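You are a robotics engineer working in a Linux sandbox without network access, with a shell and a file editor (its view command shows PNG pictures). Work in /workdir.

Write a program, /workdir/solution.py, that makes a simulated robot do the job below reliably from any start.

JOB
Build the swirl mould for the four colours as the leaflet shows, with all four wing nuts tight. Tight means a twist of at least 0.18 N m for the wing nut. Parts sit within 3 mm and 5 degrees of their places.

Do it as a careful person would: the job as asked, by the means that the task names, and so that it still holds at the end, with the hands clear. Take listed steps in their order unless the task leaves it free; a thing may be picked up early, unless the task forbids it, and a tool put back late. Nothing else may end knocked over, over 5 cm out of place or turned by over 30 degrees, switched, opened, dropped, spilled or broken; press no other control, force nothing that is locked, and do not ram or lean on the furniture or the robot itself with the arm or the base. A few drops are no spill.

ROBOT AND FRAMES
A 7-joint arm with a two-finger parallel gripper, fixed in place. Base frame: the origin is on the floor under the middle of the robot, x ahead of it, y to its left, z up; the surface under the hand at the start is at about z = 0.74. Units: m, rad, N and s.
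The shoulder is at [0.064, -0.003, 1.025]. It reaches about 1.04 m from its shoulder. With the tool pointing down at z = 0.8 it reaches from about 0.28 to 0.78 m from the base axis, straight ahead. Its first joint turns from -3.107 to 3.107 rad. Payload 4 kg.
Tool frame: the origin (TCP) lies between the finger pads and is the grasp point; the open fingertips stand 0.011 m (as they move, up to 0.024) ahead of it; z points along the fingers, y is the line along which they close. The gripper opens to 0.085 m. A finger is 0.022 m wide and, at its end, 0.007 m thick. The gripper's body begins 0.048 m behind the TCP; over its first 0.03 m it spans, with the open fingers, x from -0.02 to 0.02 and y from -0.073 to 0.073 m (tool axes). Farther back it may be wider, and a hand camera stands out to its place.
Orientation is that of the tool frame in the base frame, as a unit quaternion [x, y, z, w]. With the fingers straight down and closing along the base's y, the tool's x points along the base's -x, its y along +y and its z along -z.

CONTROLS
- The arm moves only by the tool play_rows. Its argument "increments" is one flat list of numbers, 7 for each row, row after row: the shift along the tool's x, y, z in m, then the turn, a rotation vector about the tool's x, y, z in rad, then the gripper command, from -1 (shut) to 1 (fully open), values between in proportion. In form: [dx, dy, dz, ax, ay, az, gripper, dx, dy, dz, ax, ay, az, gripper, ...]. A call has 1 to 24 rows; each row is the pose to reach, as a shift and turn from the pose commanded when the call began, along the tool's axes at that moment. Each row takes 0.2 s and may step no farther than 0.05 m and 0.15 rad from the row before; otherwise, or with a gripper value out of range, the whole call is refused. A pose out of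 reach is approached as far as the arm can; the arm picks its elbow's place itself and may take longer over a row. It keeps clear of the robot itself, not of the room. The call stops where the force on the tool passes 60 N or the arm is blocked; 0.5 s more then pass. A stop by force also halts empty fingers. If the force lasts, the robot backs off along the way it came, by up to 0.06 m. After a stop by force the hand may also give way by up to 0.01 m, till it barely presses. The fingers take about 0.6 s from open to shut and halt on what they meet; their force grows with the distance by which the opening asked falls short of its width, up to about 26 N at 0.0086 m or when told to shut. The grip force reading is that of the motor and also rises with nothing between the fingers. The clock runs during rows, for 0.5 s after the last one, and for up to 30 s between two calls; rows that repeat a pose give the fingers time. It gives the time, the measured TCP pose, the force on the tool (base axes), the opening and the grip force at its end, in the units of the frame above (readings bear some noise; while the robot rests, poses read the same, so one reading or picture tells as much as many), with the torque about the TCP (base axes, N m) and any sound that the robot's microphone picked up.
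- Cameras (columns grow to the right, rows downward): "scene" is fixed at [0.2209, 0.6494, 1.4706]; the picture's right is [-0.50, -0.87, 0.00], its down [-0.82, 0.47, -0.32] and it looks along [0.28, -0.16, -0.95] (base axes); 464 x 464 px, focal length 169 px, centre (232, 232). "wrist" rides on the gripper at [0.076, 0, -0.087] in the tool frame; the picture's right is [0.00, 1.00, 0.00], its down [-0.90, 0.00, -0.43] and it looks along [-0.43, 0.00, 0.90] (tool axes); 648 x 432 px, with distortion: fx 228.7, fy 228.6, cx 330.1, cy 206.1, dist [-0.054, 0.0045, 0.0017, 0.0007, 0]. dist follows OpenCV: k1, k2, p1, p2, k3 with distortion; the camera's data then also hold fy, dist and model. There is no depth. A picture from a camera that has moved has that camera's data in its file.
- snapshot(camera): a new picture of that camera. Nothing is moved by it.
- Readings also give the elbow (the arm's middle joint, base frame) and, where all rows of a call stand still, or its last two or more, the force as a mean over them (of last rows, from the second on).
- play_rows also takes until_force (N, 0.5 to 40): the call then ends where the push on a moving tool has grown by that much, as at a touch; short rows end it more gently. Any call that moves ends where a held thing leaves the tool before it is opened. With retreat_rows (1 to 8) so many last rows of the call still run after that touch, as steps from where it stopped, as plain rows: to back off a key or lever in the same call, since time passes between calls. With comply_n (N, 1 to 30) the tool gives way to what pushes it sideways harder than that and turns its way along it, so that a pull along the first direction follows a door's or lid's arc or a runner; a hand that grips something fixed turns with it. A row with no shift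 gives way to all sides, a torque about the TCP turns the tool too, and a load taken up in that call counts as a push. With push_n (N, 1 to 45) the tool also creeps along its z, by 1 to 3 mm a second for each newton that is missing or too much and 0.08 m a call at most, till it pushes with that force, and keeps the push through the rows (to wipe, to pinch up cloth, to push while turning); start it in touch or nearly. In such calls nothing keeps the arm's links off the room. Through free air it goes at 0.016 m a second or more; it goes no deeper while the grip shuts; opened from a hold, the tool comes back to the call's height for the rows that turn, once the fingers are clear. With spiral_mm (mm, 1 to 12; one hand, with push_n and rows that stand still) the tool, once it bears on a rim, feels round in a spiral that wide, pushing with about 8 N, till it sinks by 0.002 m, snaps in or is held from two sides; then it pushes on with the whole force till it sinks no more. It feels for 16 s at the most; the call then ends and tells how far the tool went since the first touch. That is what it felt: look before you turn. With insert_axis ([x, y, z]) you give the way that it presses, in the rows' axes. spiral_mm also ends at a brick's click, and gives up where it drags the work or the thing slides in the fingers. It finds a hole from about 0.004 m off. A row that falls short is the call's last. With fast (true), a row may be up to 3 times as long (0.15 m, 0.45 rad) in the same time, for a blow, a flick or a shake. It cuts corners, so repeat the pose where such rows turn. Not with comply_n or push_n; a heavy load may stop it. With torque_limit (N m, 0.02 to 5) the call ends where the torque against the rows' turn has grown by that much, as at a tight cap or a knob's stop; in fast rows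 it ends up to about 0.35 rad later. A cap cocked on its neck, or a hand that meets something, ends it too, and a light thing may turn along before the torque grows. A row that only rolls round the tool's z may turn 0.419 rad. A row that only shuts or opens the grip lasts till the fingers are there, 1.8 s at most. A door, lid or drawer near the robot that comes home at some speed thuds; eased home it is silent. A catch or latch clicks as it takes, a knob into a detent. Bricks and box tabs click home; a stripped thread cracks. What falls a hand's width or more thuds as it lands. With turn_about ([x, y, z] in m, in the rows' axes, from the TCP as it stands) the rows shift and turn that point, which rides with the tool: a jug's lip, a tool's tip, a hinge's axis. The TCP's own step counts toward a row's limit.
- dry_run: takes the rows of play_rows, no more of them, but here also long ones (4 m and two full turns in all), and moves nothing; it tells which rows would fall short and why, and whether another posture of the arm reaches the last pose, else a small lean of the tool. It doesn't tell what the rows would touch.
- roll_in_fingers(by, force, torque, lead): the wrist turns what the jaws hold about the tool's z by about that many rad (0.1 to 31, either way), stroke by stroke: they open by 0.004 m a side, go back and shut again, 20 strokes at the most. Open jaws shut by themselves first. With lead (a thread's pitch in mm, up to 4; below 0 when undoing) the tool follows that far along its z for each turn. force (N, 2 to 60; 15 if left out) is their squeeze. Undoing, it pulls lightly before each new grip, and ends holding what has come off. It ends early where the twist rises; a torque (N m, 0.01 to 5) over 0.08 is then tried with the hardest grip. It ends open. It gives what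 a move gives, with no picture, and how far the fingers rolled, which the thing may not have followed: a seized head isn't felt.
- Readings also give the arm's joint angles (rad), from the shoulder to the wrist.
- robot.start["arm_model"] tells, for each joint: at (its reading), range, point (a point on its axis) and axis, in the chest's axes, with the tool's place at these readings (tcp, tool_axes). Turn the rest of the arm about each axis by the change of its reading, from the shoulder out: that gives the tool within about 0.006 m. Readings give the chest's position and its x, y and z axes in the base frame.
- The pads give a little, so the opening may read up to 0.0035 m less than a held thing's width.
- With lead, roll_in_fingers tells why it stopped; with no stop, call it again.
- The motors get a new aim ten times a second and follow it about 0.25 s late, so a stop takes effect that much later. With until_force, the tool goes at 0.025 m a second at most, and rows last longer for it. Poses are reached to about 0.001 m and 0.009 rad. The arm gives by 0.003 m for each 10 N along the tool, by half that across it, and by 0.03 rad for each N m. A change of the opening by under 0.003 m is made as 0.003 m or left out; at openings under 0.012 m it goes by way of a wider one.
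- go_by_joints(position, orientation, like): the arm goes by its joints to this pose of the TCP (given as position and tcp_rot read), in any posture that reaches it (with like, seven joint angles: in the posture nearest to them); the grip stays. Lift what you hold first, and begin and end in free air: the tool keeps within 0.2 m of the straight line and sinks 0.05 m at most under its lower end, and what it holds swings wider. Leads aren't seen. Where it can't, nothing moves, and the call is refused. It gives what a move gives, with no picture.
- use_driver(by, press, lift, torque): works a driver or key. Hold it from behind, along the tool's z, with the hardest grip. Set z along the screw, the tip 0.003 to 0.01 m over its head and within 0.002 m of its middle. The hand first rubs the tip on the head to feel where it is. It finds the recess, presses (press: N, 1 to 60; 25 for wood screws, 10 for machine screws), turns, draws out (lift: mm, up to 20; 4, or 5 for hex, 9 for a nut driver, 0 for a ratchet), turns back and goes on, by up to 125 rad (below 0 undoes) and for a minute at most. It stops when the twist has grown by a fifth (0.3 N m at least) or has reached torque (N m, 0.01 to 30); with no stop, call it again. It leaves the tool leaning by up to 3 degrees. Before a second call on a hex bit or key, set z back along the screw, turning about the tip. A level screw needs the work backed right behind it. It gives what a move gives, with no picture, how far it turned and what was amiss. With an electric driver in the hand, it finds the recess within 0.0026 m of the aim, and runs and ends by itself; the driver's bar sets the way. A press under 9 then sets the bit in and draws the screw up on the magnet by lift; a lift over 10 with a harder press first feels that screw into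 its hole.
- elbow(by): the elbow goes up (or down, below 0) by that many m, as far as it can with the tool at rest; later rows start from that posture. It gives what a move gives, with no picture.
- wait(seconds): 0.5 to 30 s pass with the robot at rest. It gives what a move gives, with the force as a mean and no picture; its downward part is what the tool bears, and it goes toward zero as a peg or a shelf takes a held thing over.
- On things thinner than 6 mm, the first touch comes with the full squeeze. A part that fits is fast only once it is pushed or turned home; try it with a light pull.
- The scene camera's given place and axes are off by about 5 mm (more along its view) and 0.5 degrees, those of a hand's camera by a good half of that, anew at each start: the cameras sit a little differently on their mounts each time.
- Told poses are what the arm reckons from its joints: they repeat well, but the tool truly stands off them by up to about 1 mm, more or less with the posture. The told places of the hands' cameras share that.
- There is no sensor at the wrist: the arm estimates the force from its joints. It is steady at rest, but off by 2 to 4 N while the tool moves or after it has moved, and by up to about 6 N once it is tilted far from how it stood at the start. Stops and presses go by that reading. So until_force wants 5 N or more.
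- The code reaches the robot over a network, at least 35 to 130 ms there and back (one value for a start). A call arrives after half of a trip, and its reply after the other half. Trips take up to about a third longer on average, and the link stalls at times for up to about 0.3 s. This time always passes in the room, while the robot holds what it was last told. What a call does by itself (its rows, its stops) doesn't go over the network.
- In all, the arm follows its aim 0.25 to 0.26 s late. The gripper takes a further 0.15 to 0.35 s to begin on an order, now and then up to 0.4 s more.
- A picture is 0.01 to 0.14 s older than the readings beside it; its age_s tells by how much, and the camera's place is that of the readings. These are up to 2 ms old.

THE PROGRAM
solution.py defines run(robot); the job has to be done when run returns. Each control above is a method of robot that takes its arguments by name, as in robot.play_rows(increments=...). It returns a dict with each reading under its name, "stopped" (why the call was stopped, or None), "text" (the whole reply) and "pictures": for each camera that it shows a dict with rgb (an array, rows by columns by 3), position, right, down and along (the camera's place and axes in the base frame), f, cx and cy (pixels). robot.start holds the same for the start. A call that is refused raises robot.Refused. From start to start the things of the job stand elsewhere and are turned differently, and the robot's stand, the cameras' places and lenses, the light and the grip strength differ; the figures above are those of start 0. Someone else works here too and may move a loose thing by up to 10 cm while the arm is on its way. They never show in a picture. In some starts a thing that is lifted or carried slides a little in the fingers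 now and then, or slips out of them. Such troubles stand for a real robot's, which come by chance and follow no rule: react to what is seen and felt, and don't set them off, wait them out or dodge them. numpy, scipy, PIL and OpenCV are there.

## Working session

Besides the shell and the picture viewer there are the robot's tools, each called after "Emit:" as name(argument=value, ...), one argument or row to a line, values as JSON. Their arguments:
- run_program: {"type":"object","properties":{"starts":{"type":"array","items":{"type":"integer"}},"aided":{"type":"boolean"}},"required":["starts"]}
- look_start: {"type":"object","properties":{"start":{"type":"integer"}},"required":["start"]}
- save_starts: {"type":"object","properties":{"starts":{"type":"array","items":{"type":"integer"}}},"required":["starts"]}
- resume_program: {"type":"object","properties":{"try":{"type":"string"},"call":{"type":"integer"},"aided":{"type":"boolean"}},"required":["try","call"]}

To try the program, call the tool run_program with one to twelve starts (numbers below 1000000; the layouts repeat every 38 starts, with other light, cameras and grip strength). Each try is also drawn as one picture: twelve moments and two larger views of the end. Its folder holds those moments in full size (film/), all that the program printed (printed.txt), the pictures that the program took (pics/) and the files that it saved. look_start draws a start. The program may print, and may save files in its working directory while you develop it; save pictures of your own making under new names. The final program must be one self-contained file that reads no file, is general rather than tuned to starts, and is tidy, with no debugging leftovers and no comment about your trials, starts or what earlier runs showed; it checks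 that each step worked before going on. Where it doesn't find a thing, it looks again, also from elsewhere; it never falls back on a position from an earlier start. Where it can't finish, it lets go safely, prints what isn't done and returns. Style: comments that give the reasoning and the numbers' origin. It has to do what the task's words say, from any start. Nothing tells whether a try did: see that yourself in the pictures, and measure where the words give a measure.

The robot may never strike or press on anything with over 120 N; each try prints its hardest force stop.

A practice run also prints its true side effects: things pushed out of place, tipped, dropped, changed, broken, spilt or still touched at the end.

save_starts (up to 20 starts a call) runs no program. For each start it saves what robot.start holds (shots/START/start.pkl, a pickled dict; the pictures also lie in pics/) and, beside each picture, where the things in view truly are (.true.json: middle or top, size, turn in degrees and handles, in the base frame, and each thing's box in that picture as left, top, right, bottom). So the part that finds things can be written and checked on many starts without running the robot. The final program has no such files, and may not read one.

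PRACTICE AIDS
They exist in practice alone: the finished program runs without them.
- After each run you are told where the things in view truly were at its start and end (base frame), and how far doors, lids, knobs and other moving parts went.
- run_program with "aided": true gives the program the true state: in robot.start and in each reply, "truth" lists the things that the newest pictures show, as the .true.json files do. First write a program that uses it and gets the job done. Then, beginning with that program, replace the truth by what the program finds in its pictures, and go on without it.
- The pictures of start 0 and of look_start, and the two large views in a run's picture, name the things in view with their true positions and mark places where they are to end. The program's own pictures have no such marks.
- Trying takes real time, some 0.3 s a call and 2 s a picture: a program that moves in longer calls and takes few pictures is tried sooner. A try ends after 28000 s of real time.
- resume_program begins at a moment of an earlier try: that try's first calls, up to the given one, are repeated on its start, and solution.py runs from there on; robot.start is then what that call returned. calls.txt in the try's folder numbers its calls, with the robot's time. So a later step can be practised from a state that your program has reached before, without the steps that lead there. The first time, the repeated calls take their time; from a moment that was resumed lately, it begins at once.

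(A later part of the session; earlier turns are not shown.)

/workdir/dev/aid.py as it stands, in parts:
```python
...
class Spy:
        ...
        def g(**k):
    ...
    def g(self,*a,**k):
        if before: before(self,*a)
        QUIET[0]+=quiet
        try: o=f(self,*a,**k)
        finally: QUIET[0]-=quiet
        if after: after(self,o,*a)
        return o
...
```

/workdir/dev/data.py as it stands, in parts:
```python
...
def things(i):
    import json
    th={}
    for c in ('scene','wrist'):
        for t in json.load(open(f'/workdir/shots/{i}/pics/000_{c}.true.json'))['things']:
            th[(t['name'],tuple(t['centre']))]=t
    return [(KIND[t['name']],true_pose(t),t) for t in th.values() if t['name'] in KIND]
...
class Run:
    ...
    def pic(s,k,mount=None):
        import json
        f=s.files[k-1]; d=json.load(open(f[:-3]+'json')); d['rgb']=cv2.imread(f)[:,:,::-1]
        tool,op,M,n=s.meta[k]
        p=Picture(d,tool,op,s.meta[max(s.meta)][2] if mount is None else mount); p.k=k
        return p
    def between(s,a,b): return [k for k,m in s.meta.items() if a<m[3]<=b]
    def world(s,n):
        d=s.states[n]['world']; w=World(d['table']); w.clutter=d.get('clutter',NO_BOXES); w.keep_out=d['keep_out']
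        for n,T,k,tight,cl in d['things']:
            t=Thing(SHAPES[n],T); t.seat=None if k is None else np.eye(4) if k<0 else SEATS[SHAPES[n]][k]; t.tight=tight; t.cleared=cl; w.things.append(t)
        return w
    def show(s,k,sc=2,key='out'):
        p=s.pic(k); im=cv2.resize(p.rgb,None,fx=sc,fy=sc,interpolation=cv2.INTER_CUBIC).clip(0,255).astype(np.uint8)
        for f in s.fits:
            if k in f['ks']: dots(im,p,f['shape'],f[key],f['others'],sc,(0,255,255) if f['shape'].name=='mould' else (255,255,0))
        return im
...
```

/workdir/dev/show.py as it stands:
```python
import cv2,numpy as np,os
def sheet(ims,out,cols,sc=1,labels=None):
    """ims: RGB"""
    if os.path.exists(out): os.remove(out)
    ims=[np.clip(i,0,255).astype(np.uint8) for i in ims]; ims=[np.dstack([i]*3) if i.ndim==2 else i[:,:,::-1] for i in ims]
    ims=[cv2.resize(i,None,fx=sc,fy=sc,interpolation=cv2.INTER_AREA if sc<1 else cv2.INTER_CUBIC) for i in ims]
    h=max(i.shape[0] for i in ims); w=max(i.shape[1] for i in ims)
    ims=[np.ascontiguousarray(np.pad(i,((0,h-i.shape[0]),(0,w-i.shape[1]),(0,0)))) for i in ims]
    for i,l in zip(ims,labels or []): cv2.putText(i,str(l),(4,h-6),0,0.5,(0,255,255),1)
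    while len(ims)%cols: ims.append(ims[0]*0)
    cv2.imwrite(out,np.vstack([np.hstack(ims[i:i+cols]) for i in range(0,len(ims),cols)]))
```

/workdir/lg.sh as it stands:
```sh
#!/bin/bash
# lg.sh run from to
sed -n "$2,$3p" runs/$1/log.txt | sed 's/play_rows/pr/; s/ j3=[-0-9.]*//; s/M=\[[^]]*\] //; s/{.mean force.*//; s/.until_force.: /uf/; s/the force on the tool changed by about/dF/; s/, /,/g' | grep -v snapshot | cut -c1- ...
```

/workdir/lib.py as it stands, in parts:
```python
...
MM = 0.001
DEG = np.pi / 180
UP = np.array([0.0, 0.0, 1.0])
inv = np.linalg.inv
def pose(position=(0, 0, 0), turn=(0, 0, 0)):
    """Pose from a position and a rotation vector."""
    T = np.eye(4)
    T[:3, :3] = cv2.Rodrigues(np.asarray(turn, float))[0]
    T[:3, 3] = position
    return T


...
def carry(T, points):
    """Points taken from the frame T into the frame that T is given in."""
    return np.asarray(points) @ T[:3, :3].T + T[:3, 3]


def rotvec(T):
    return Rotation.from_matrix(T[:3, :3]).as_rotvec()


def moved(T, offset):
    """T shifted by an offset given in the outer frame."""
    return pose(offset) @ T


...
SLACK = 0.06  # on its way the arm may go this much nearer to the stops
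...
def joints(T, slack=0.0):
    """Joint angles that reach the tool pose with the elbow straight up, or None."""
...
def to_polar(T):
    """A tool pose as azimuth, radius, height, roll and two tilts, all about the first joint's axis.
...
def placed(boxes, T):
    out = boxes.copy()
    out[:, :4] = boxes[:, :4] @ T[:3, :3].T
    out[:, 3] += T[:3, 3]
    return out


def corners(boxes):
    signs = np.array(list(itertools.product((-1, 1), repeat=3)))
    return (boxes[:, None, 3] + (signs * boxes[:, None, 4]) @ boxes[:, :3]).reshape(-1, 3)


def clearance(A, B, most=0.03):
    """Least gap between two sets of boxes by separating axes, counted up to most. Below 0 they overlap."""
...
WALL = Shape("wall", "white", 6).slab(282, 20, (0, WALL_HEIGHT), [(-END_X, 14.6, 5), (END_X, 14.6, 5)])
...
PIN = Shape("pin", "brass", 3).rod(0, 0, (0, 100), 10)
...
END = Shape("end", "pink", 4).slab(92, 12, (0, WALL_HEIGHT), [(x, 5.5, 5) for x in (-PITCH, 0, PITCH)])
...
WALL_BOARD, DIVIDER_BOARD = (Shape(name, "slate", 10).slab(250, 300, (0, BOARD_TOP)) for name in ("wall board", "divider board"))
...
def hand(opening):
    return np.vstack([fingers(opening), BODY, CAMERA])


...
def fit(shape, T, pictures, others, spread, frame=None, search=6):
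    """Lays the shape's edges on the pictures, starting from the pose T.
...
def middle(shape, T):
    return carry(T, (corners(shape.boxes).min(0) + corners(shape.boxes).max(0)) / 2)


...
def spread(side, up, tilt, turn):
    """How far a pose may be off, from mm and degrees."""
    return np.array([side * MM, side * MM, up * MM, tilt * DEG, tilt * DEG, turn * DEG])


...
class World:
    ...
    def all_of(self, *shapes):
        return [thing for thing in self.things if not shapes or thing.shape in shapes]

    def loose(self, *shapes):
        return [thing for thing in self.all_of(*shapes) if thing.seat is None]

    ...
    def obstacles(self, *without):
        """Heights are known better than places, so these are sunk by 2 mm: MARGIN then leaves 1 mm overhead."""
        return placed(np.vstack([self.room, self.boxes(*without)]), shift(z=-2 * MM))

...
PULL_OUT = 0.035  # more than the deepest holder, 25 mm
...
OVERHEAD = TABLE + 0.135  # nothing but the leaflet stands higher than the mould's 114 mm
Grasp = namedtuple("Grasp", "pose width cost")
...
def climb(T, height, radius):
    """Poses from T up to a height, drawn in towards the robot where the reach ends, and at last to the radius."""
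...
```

View /workdir/v.png

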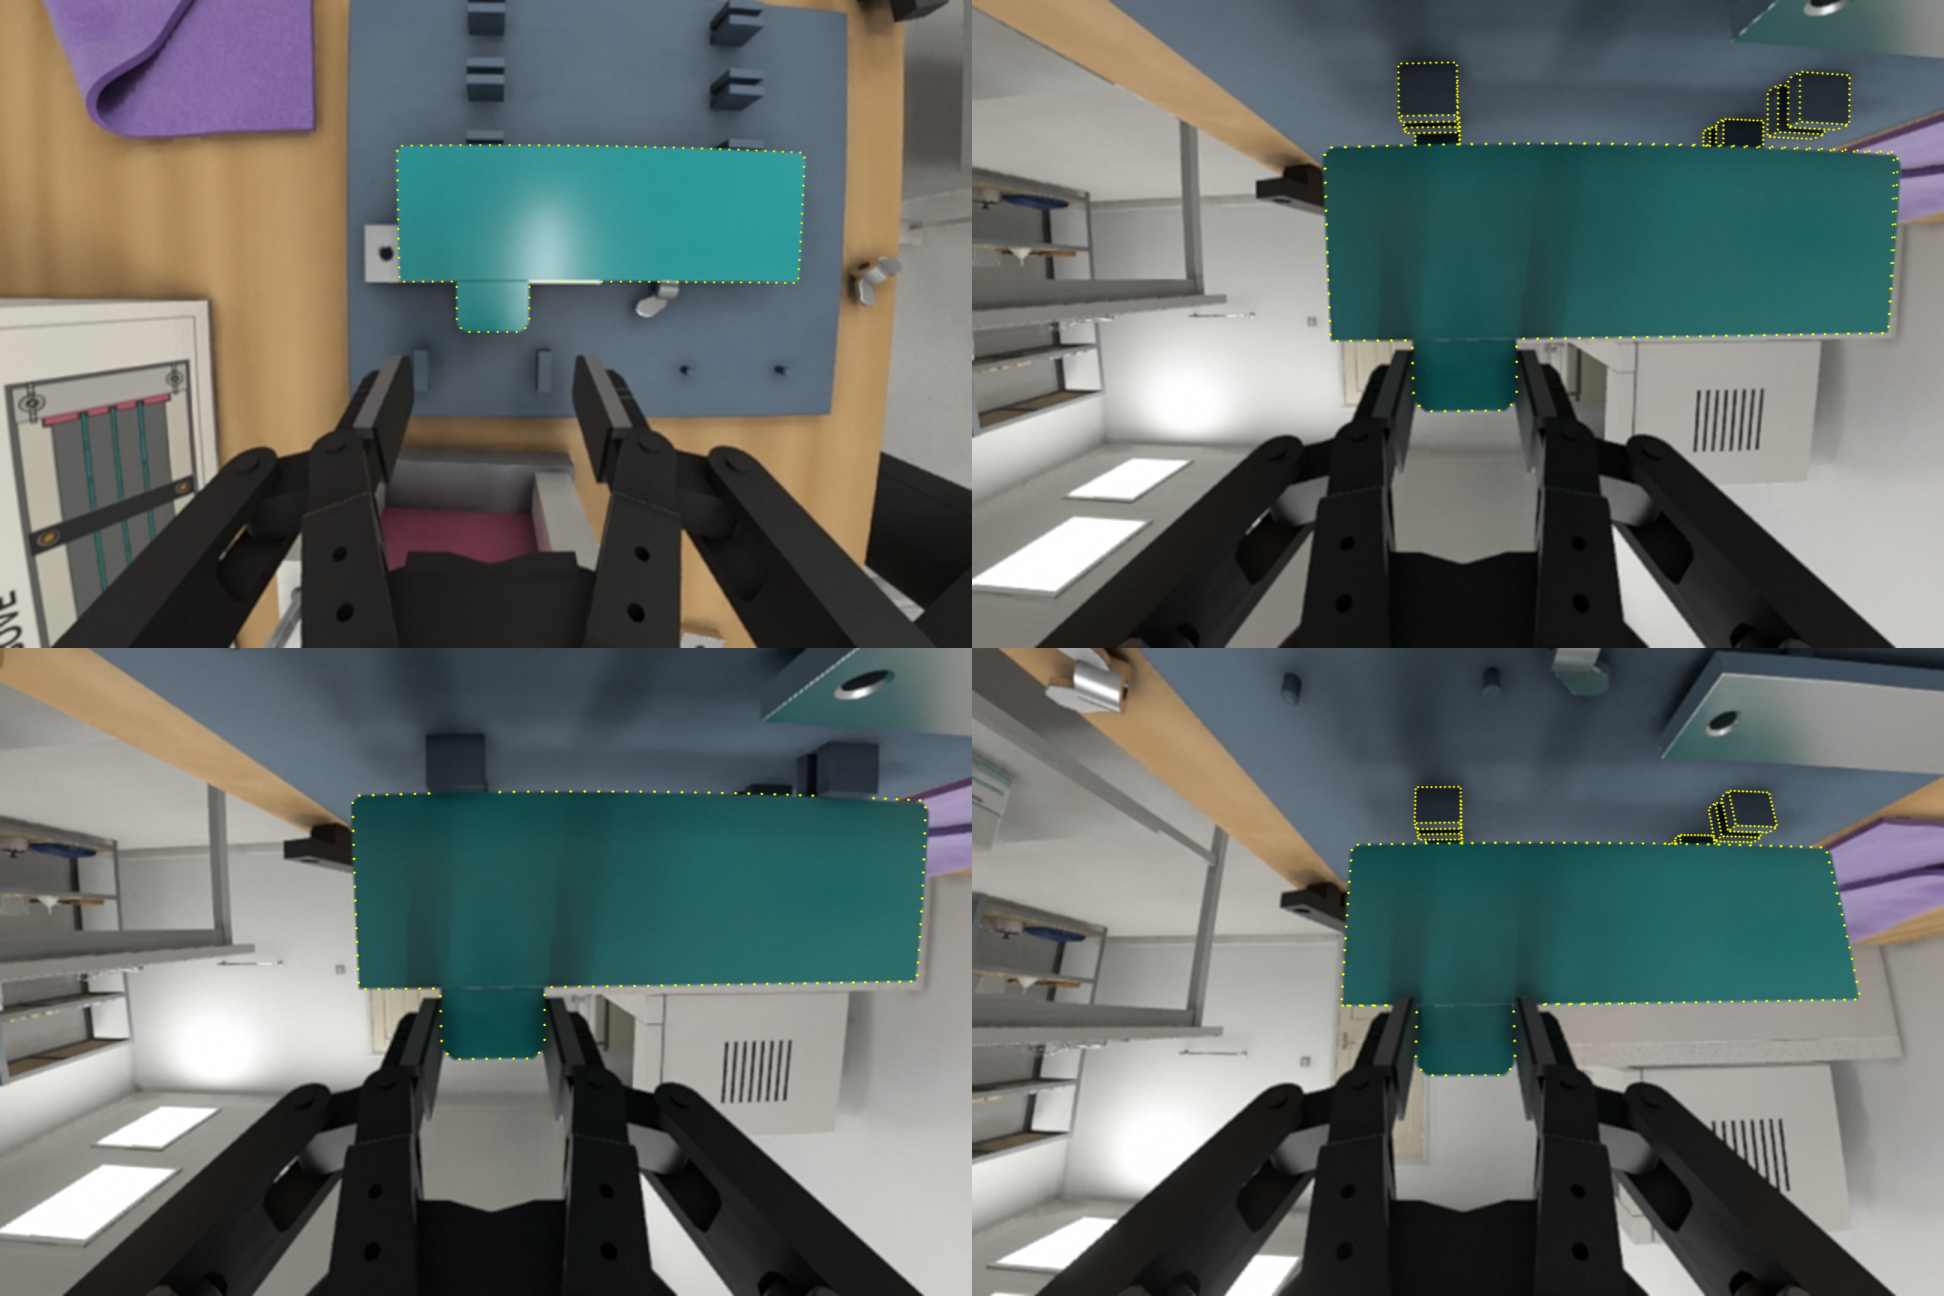

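```bash
cd /workdir; n=$(grep -n "held thing left the tool" runs/029_start67/log.txt | head -1 | cut -d: -f1); ./lg.sh 029_start67 $((n-12)) $((n+1)) 150; echo; n=$(grep -n "=== take wall lean 4 0" runs/029_start36/log.txt | cut -d: -f1); ./lg.sh 029_start36 $n $((n+14)) 150; grep -n -B22 "TROUBLE the wall has moved" runs/029_start36/log.txt | grep "fit wall" | sort -t= -k3 -r | head -5 | cut -c1-120; grep -B6 "TROUBLE the wall is not where" runs/029_start36/log.txt | cut -c1-140;  cat > dev/tmp.py <<'E'
from data import *
r=Run('029_start36')
ks=[r.between(177,178)[0],r.between(271,279)[-1],*r.between(328,340)[:2]]; print(ks)
ims=[r.show(k,1.5) if i else cv2.resize(r.pic(k).rgb,None,fx=1.5,fy=1.5) for i,k in enumerate(ks)]
sheet(ims,'/workdir/v.png',2)
for k in ks:
    for t in r.truth[k]:
        if 'long' in t['name']: print(k,t['centre'],t['yaw'],t['tilt'])
E
cd dev; OMP_NUM_THREADS=1 python tmp.py
```

```text
#893 pr 11  t=1515.3 p=[0.6628,0.1432,1.0501] F=[0.8,-1.7,-1.9] op=0.0376 ff=39.1  
#895 pr 11  t=1518.2 p=[0.6738,-0.081,1.05] F=[1.3,-1.4,-1.1] op=0.0376 ff=38.5  
#896 elbow 0 {'by': 0.2} t=1519.1 p=[0.6738,-0.0809,1.0502] F=[1.3,-1.4,-1.1] op=0.0376 ff=38.8  {'out of reach,approached as far as the arm can': 'ro
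=== STOCK complete
=== STEP call 897 t=1519.1 built 9
   fit divider p318 n=118 s=0.33 d=[0.2,0.0,-0.2] [0.4,-0.2,0.5]
   fit divider p318 n=118 s=0.90 d=[0.3,12.3,1.0] [7.9,-0.2,0.0]
=== holders [677.1,94.2,748.3] [-0.0,-0.0,-135.1]
#899 pr 24  t=1539.9 p=[0.6528,-0.0595,1.0039] F=[0.2,-2.2,-2.2] op=0.0 ff=28.4 stopped in row 14: the held thing left the tool; the commanded pose is
=== TROUBLE the arm did not get where it should (stopped in row 14: the held thing left the tool; the commanded pose is now the measured one)

=== take wall lean 4 0 w 0.02 open 0.042 0.042 cost 3.49
#116 pr 24  t=241.2 p=[0.0116,0.6823,0.8878] F=[0.7,1.1,-0.2] op=0.042 ff=0.0  
#117 pr 12  t=244.2 p=[0.0016,0.6898,0.836] F=[1.0,0.7,1.2] op=0.042 ff=0.0  
   fit wall p34 n=76 s=0.87 d=[0.0,-0.2,-0.1] [-0.0,0.0,0.0]
#119 pr 1  t=245.2 p=[0.0031,0.6879,0.8113] F=[2.3,1.4,-0.6] op=0.042 ff=0.0  
#120 pr 6 {uf7} t=247.2 p=[0.0047,0.6868,0.7761] F=[1.6,0.7,-0.1] op=0.042 ff=0.1  
#121 pr 5  t=249.2 p=[0.0047,0.6867,0.7758] F=[1.8,1.0,-0.4] op=0.02 ff=44.7  
=== INJECT row 3
#122 pr 7  t=251.6 p=[0.0049,0.6865,0.8114] F=[1.1,2.0,0.8] op=0.02 ff=44.5  
#123 pr 4  t=252.9 p=[0.0049,0.6865,0.8114] F=[0.7,2.1,1.0] op=0.02 ff=44.4  
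=== TROUBLE the arm did not get where it should (injected drop)
=== BACK call 123
#124 pr 14  t=256.3 p=[0.012,0.5975,0.96] F=[1.5,1.7,-3.7] op=0.02 ff=45.0  
=== ROUND call 124
320-   fit wall p72 n=52 s=0.21 d=[-3.6, 0.1, 2.5] [0.1, 3.5, 0.0]
321-   fit wall p72 n=48 s=0.21 d=[-3.2, -0.3, 5.3] [-0.1, 1.9, 0.2]
330-   fit wall p72 n=20 s=0.20 d=[0.5, -0.1, -1.5] [-0.0, -0.9, -0.0]
327-   fit wall p72 n=25 s=0.20 d=[-2.6, 0.0, 5.3] [0.0, 2.3, 0.0]
339-   fit wall p72 n=79 s=0.19 d=[-5.7, -0.0, 0.2] [0.0, 5.1, -0.1]
   fit grooves p97 n=364 s=0.00 d=[-0.0, 0.0, 0.0] [-0.0, -0.0, -0.0]
=== holds wall 44 err=[-0.2, 1.4, 0.0] tilt 90/90 yaw 12.0/12.1
=== take wall lean 20 70 w 0.07 open 0.085 0.085 cost 3.7
#277 play_rows 12  t=637.5 p=[0.1107, 0.6845, 0.8263] F=[0.0, 0.7, 0.6] M=[-0.13, 0.11, -0.06] op=0.0852 ff=0.1 j3=-0.29  
#278 snapshot
   fit wall p99 n=98 s=0.49 d=[2.8, -0.2, -0.3] [0.0, -0.2, -0.3]
=== TROUBLE the wall is not where it was
--
#329 play_rows 21  t=759.0 p=[0.528, -0.1046, 0.9346] F=[0.4, 0.9, -1.1] M=[-0.11, 0.16, -0.04] op=0.0852 ff=0.0 j3=-0.492  
#330 elbow 0 {'by': 0.2} t=760.2 p=[0.528, -0.1046, 0.9344] F=[0.2, 1.0, 0.2] M=[-0.15, 0.09, -0.04] op=0.0852 ff=0.0 j3=-0.323  {'out of re
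#331 snapshot
#332 play_rows 24  t=765.8 p=[0.5277, -0.1054, 0.9345] F=[1.4, 1.1, -0.2] M=[-0.26, 0.25, -0.01] op=0.0852 ff=0.0 j3=-0.984  
#333 play_rows 2  t=766.8 p=[0.5275, -0.1053, 0.935] F=[0.8, 1.3, -0.8] M=[-0.16, 0.17, 0.03] op=0.0852 ff=0.1 j3=-1.018  
#334 snapshot
=== TROUBLE the wall is not where it was
[59, 99, 116, 117]
59 [0.056, 0.52, 0.952] 0.0 0
59 [0.403, 0.435, 0.795] -43.0 0
99 [0.135, 0.688, 0.758] 12.0 90
99 [0.403, 0.435, 0.795] -43.0 0
116 [0.703, -0.146, 0.881] -90.0 90
116 [0.403, 0.435, 0.795] -43.0 0
117 [0.703, -0.146, 0.881] -90.0 90
117 [0.403, 0.435, 0.795] -43.0 0
```

View /workdir/v.png

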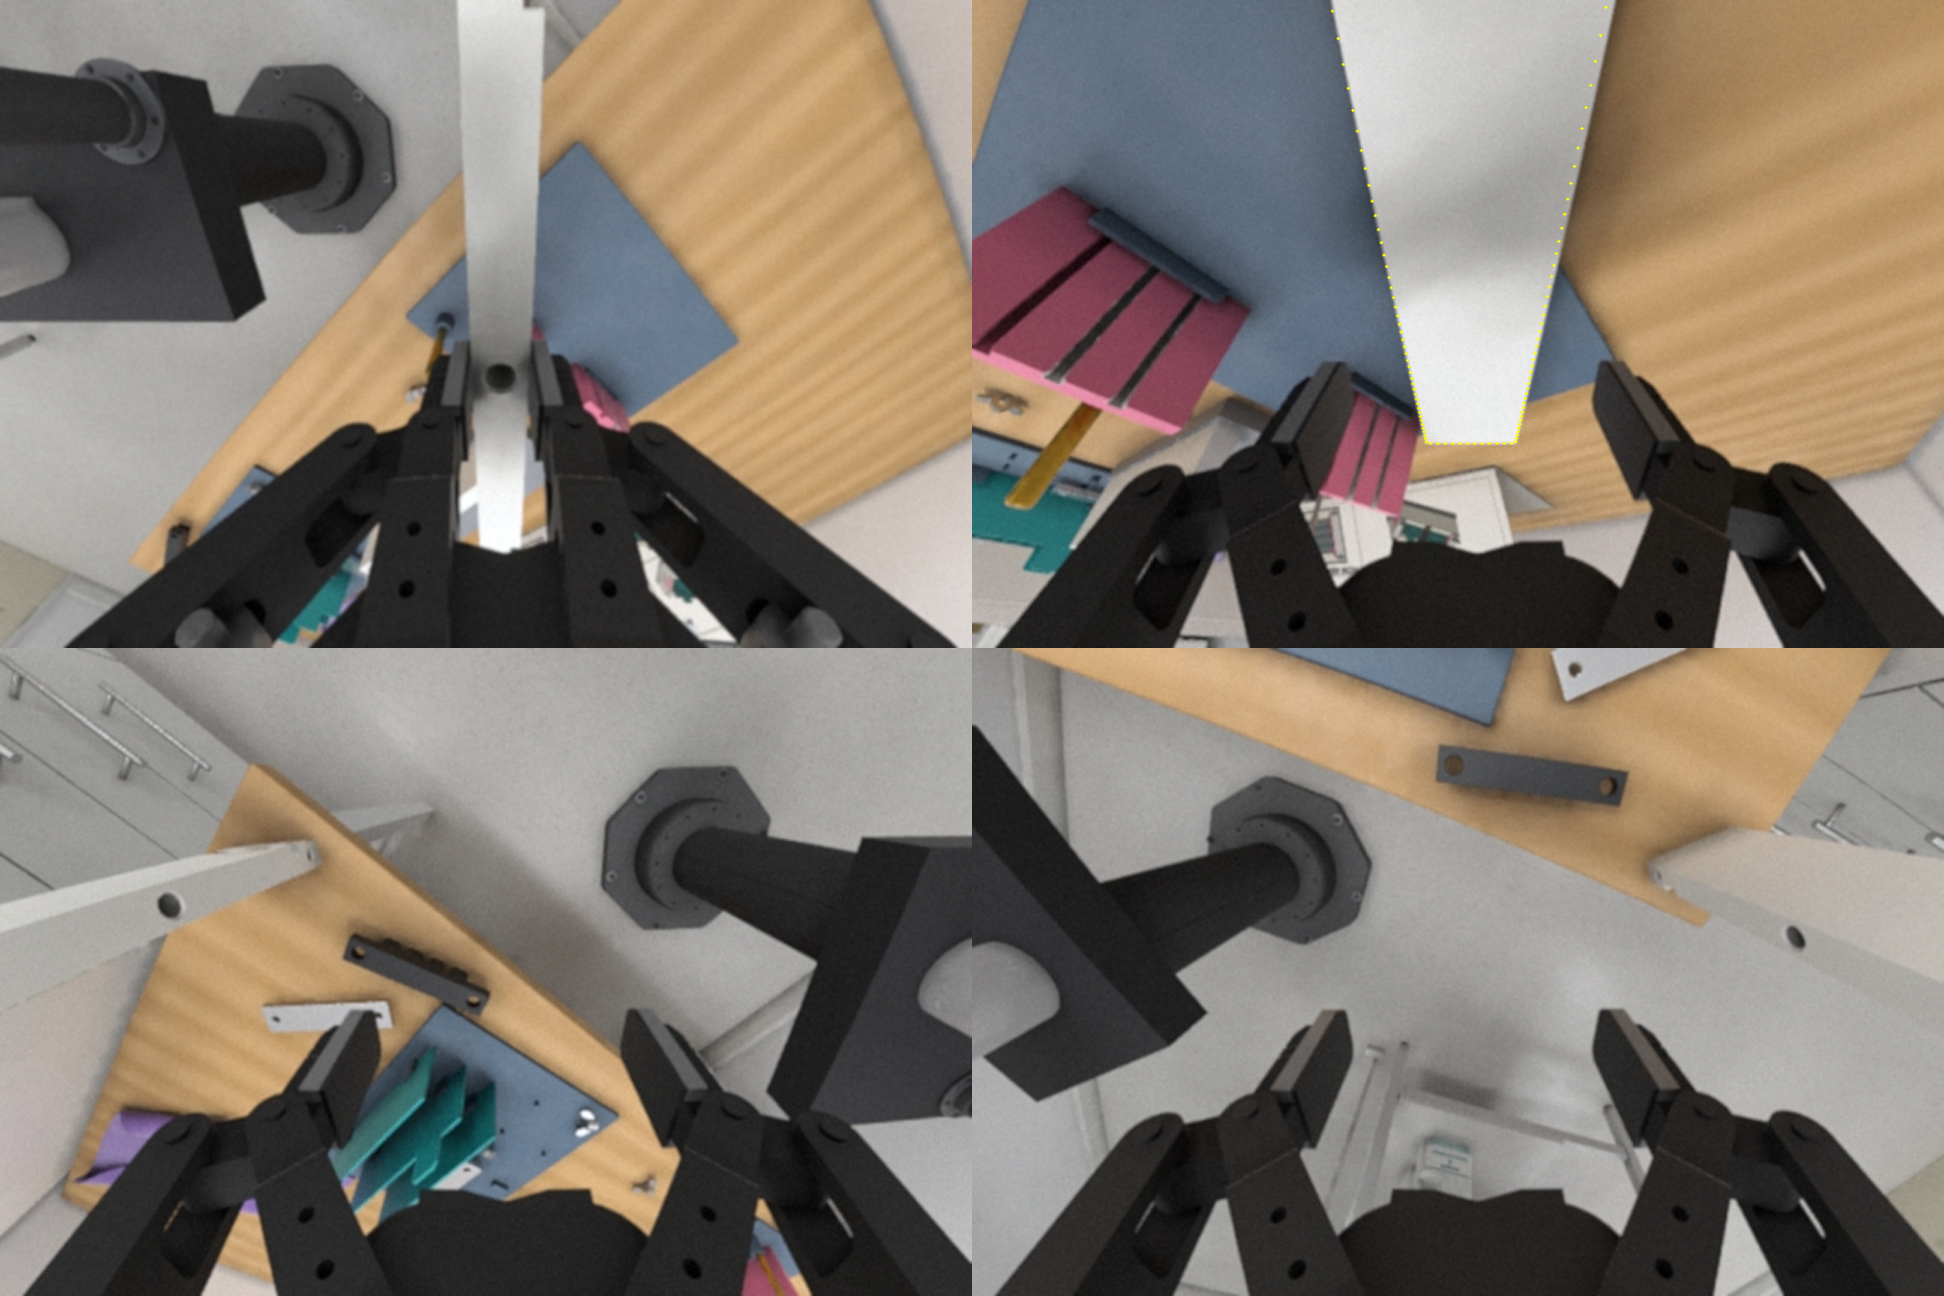

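```bash
cd /workdir; n=$(grep -n "arm was blocked" runs/029_start20/log.txt | head -1 | cut -d: -f1); sed -n "$((n-7)),${n}p" runs/029_start20/log.txt | cut -c1-150; cat > dev/tmp.py <<'E'
from data import *
r=Run('029_start23')
ks=r.between(163,169)[:2]+r.between(319,330)[:2]; print(ks)
ims=[r.show(k,1.5) for k in ks]
sheet(ims,'/workdir/v.png',2)
w=r.world(169); B=w.all_of(WALL_BOARD)[0]
for t in w.loose(PIN,END): print(t.shape.name,np.round(carry(inv(B.pose),middle(t.shape,t.pose))/MM),np.round(B.pose[:3,:3].T@t.pose[:3,2],2))
E
cd dev; OMP_NUM_THREADS=1 python tmp.py
```

```text
#126 snapshot
#127 play_rows 24  t=253.1 p=[0.1315, 0.3803, 0.9085] F=[0.1, 0.3, -0.9] M=[0.05, -0.1, 0.02] op=0.0853 ff=0.0 j3=0.426  
#128 play_rows 2  t=254.0 p=[0.1319, 0.3805, 0.9083] F=[0.6, -0.3, -0.4] M=[0.09, 0.01, 0.05] op=0.0853 ff=0.0 j3=0.459  
#129 snapshot
   fit pin p42 n=172 s=0.73 d=[0.2, 0.2, -0.0] [0.1, -0.1, 0.0]
=== holds pin 120 err=[1.7, -0.5, 0.0] tilt 0/0 yaw -53.0/-49.3
=== take pin lean 0 0 w 0.01 open 0.032 0.032 cost 0.0
#130 play_rows 10  t=260.4 p=[0.1334, 0.3801, 0.9216] F=[-0.5, 1.1, -0.4] M=[0.01, -0.01, -0.04] op=0.0325 ff=0.0 j3=0.482 stopped in row 9: the arm w
[58, 59, 107, 108]
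end [ 35. -75.  44.] [ 0. -0. -1.]
end [35. 75. 44.] [-0.  0.  1.]
pin [ 54. -72.  14.] [-0.11  0.99 -0.  ]
```

View /workdir/v.png

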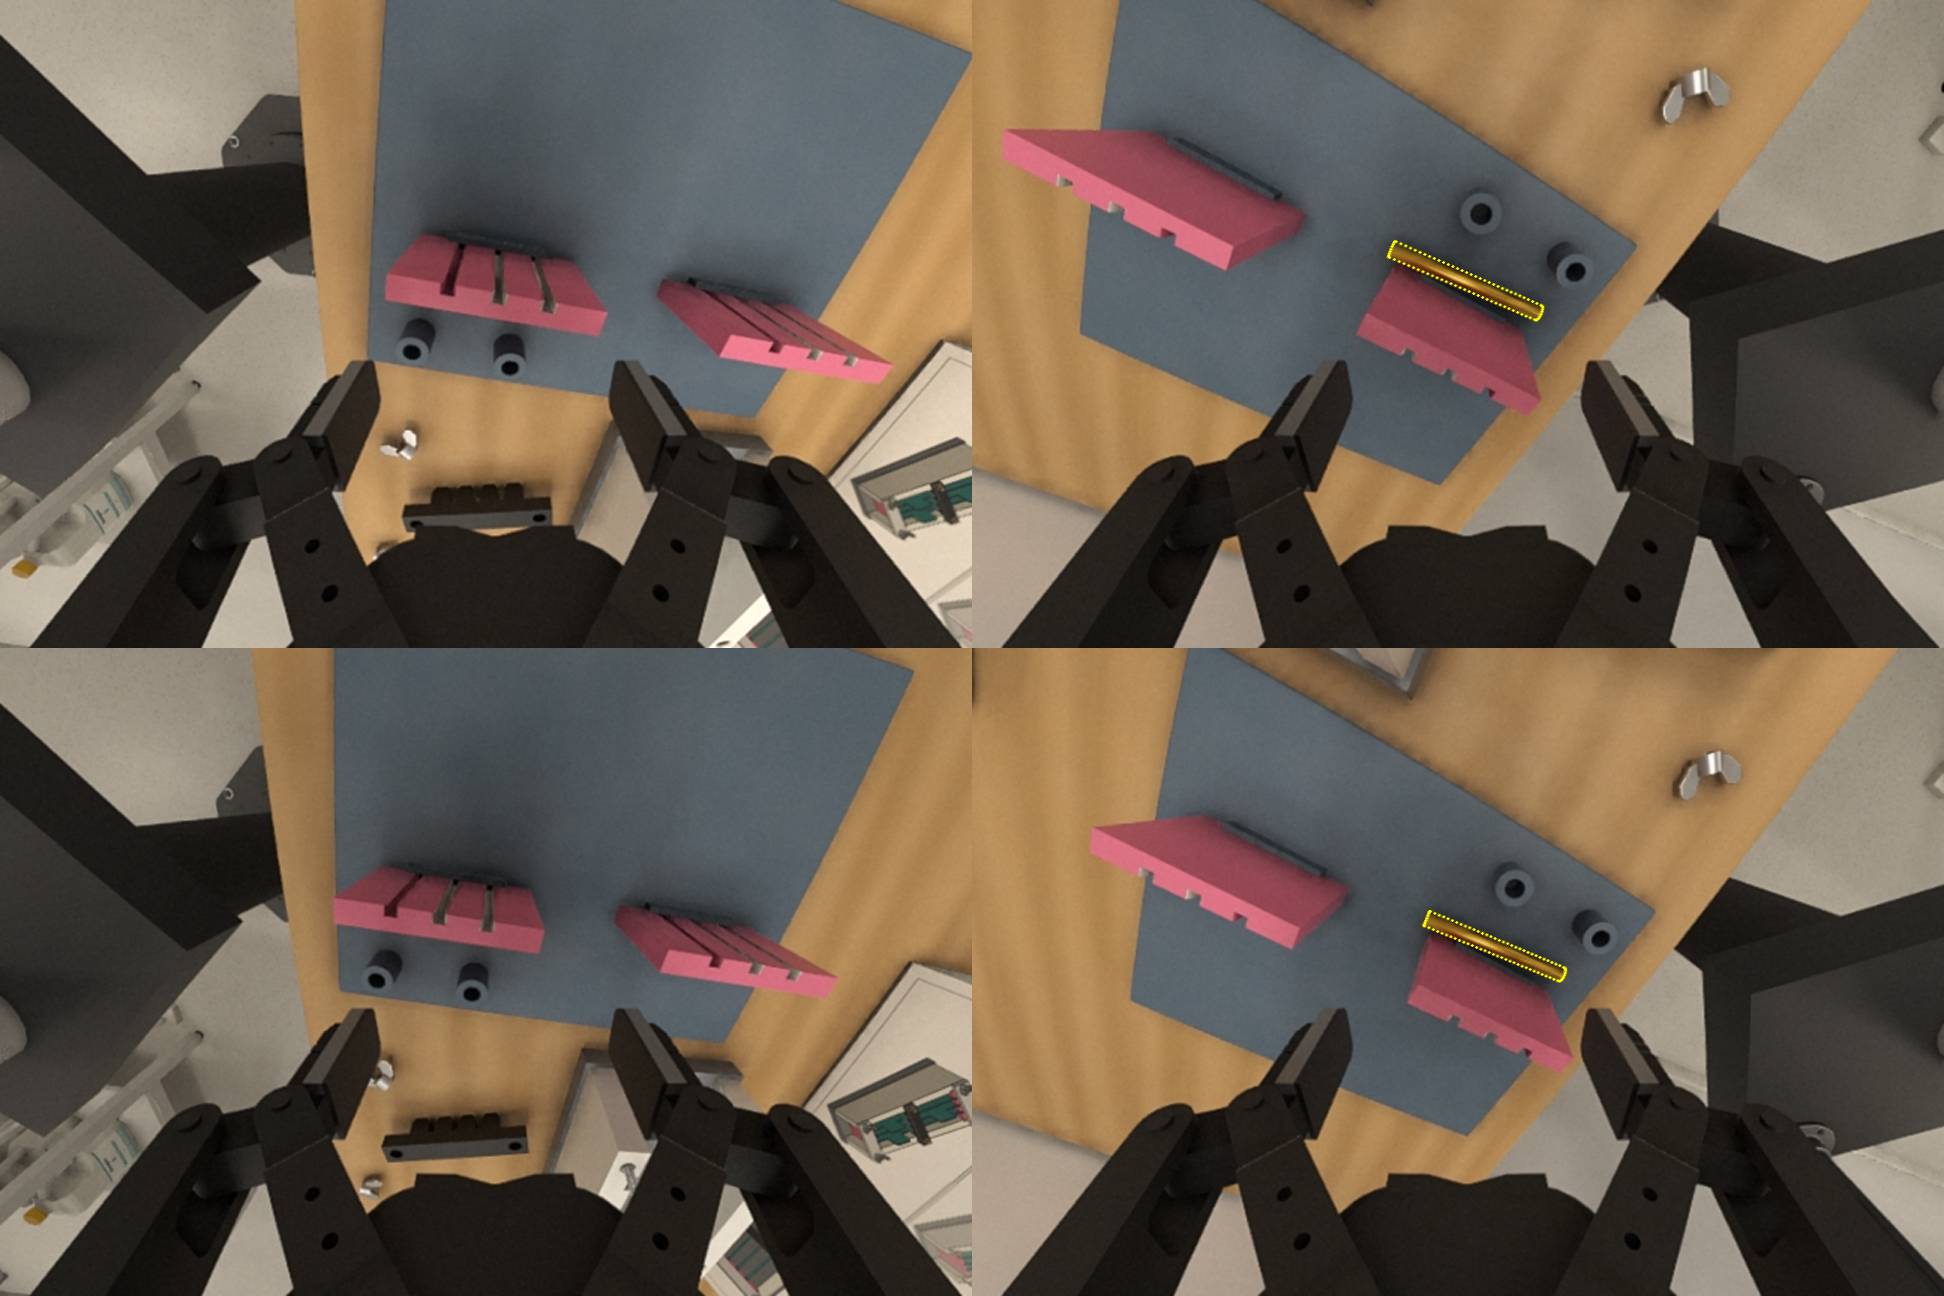

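```bash
cd /workdir; cat > dev/tmp.py <<'E'
from data import *
r=Run('029_start21'); d=r.states[397]; w=r.world(397); held=w.things[d['held']]; grip=d['grip']; g=Grasp(*d['grasp'])
leave=pose(np.array([223.7,330.3,786.0])*MM,np.array([23.5,-87.8,23.5])*DEG)
goal=moved(leave,PULL_OUT*UP)@inv(grip); load=np.vstack([placed(END.boxes,grip),hand(g.width)]); obs=w.obstacles(held)
print(joints(goal),joints(d['aim']),to_polar(goal))
level=lambda T:T[2,3]+OVERHEAD-corners(placed(load,T))[:,2].min()
for T in climb(goal,level(goal),1): print(np.round(T[:3,3],3),joints(T,SLACK),round(clearance(placed(load,T),obs,0.02),4))
r=Run('029_start36'); f=[f for f in r.fits if f['k']==99][-1]; p=r.pic(99)
for sp,se in ((f['spread'],8),(f['spread'],16),(spread(2,0.6,0.4,1),16),(spread(2,1,0.5,2),8),(spread(1,0.2,0.2,0.5),12)):
    o=fit(WALL,f['T'],[p],f['others'],sp,search=se); print(o.support,np.round((o.pose-f['T'])[:3,3]/MM,1),np.round(rotvec(inv(f['T'])@o.pose)/DEG,2),middle(WALL,o.pose))
E
cd dev; OMP_NUM_THREADS=1 python tmp.py
```

```text
[ 0.111  1.205  0.     2.248 -1.227  1.284 -2.844] [ 1.6    0.827  0.     0.585 -0.     1.729  1.571] [ 1.124  0.329  0.824  0.971  1.155 -0.791]
[0.202 0.297 0.824] [ 0.111  1.205  0.     2.248 -1.227  1.284 -2.844] 0.02
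[0.202 0.297 0.84 ] [ 0.111  1.156  0.     2.271 -1.219  1.293 -2.869] 0.02
[0.202 0.297 0.857] [ 0.111  1.106  0.     2.291 -1.212  1.303 -2.898] 0.02
[0.202 0.297 0.874] [ 0.111  1.054  0.     2.309 -1.203  1.315 -2.931] 0.02
[0.202 0.297 0.89 ] [ 0.111  1.001  0.     2.325 -1.194  1.329 -2.967] 0.02
[0.202 0.297 0.907] [ 0.111  0.947  0.     2.338 -1.185  1.344 -3.006] 0.02
[0.202 0.297 0.924] None 0.02
[0.202 0.297 0.924] None 0.02
0.4897959183673469 [2.8 0.3 0.2] [ 0.   -0.19 -0.31] [0.138 0.69  0.758]
0.4897959183673469 [2.8 0.3 0.2] [ 0.   -0.19 -0.31] [0.138 0.69  0.758]
1.0 [0.  0.2 2.3] [0.03 0.11 0.03] [0.135 0.69  0.76 ]
1.0 [-0.9 -0.   2.6] [ 0.03  0.13 -0.05] [0.134 0.689 0.761]
0.4387755102040816 [0.3 1.2 0.1] [ 0.    0.11 -0.14] [0.135 0.691 0.758]
```

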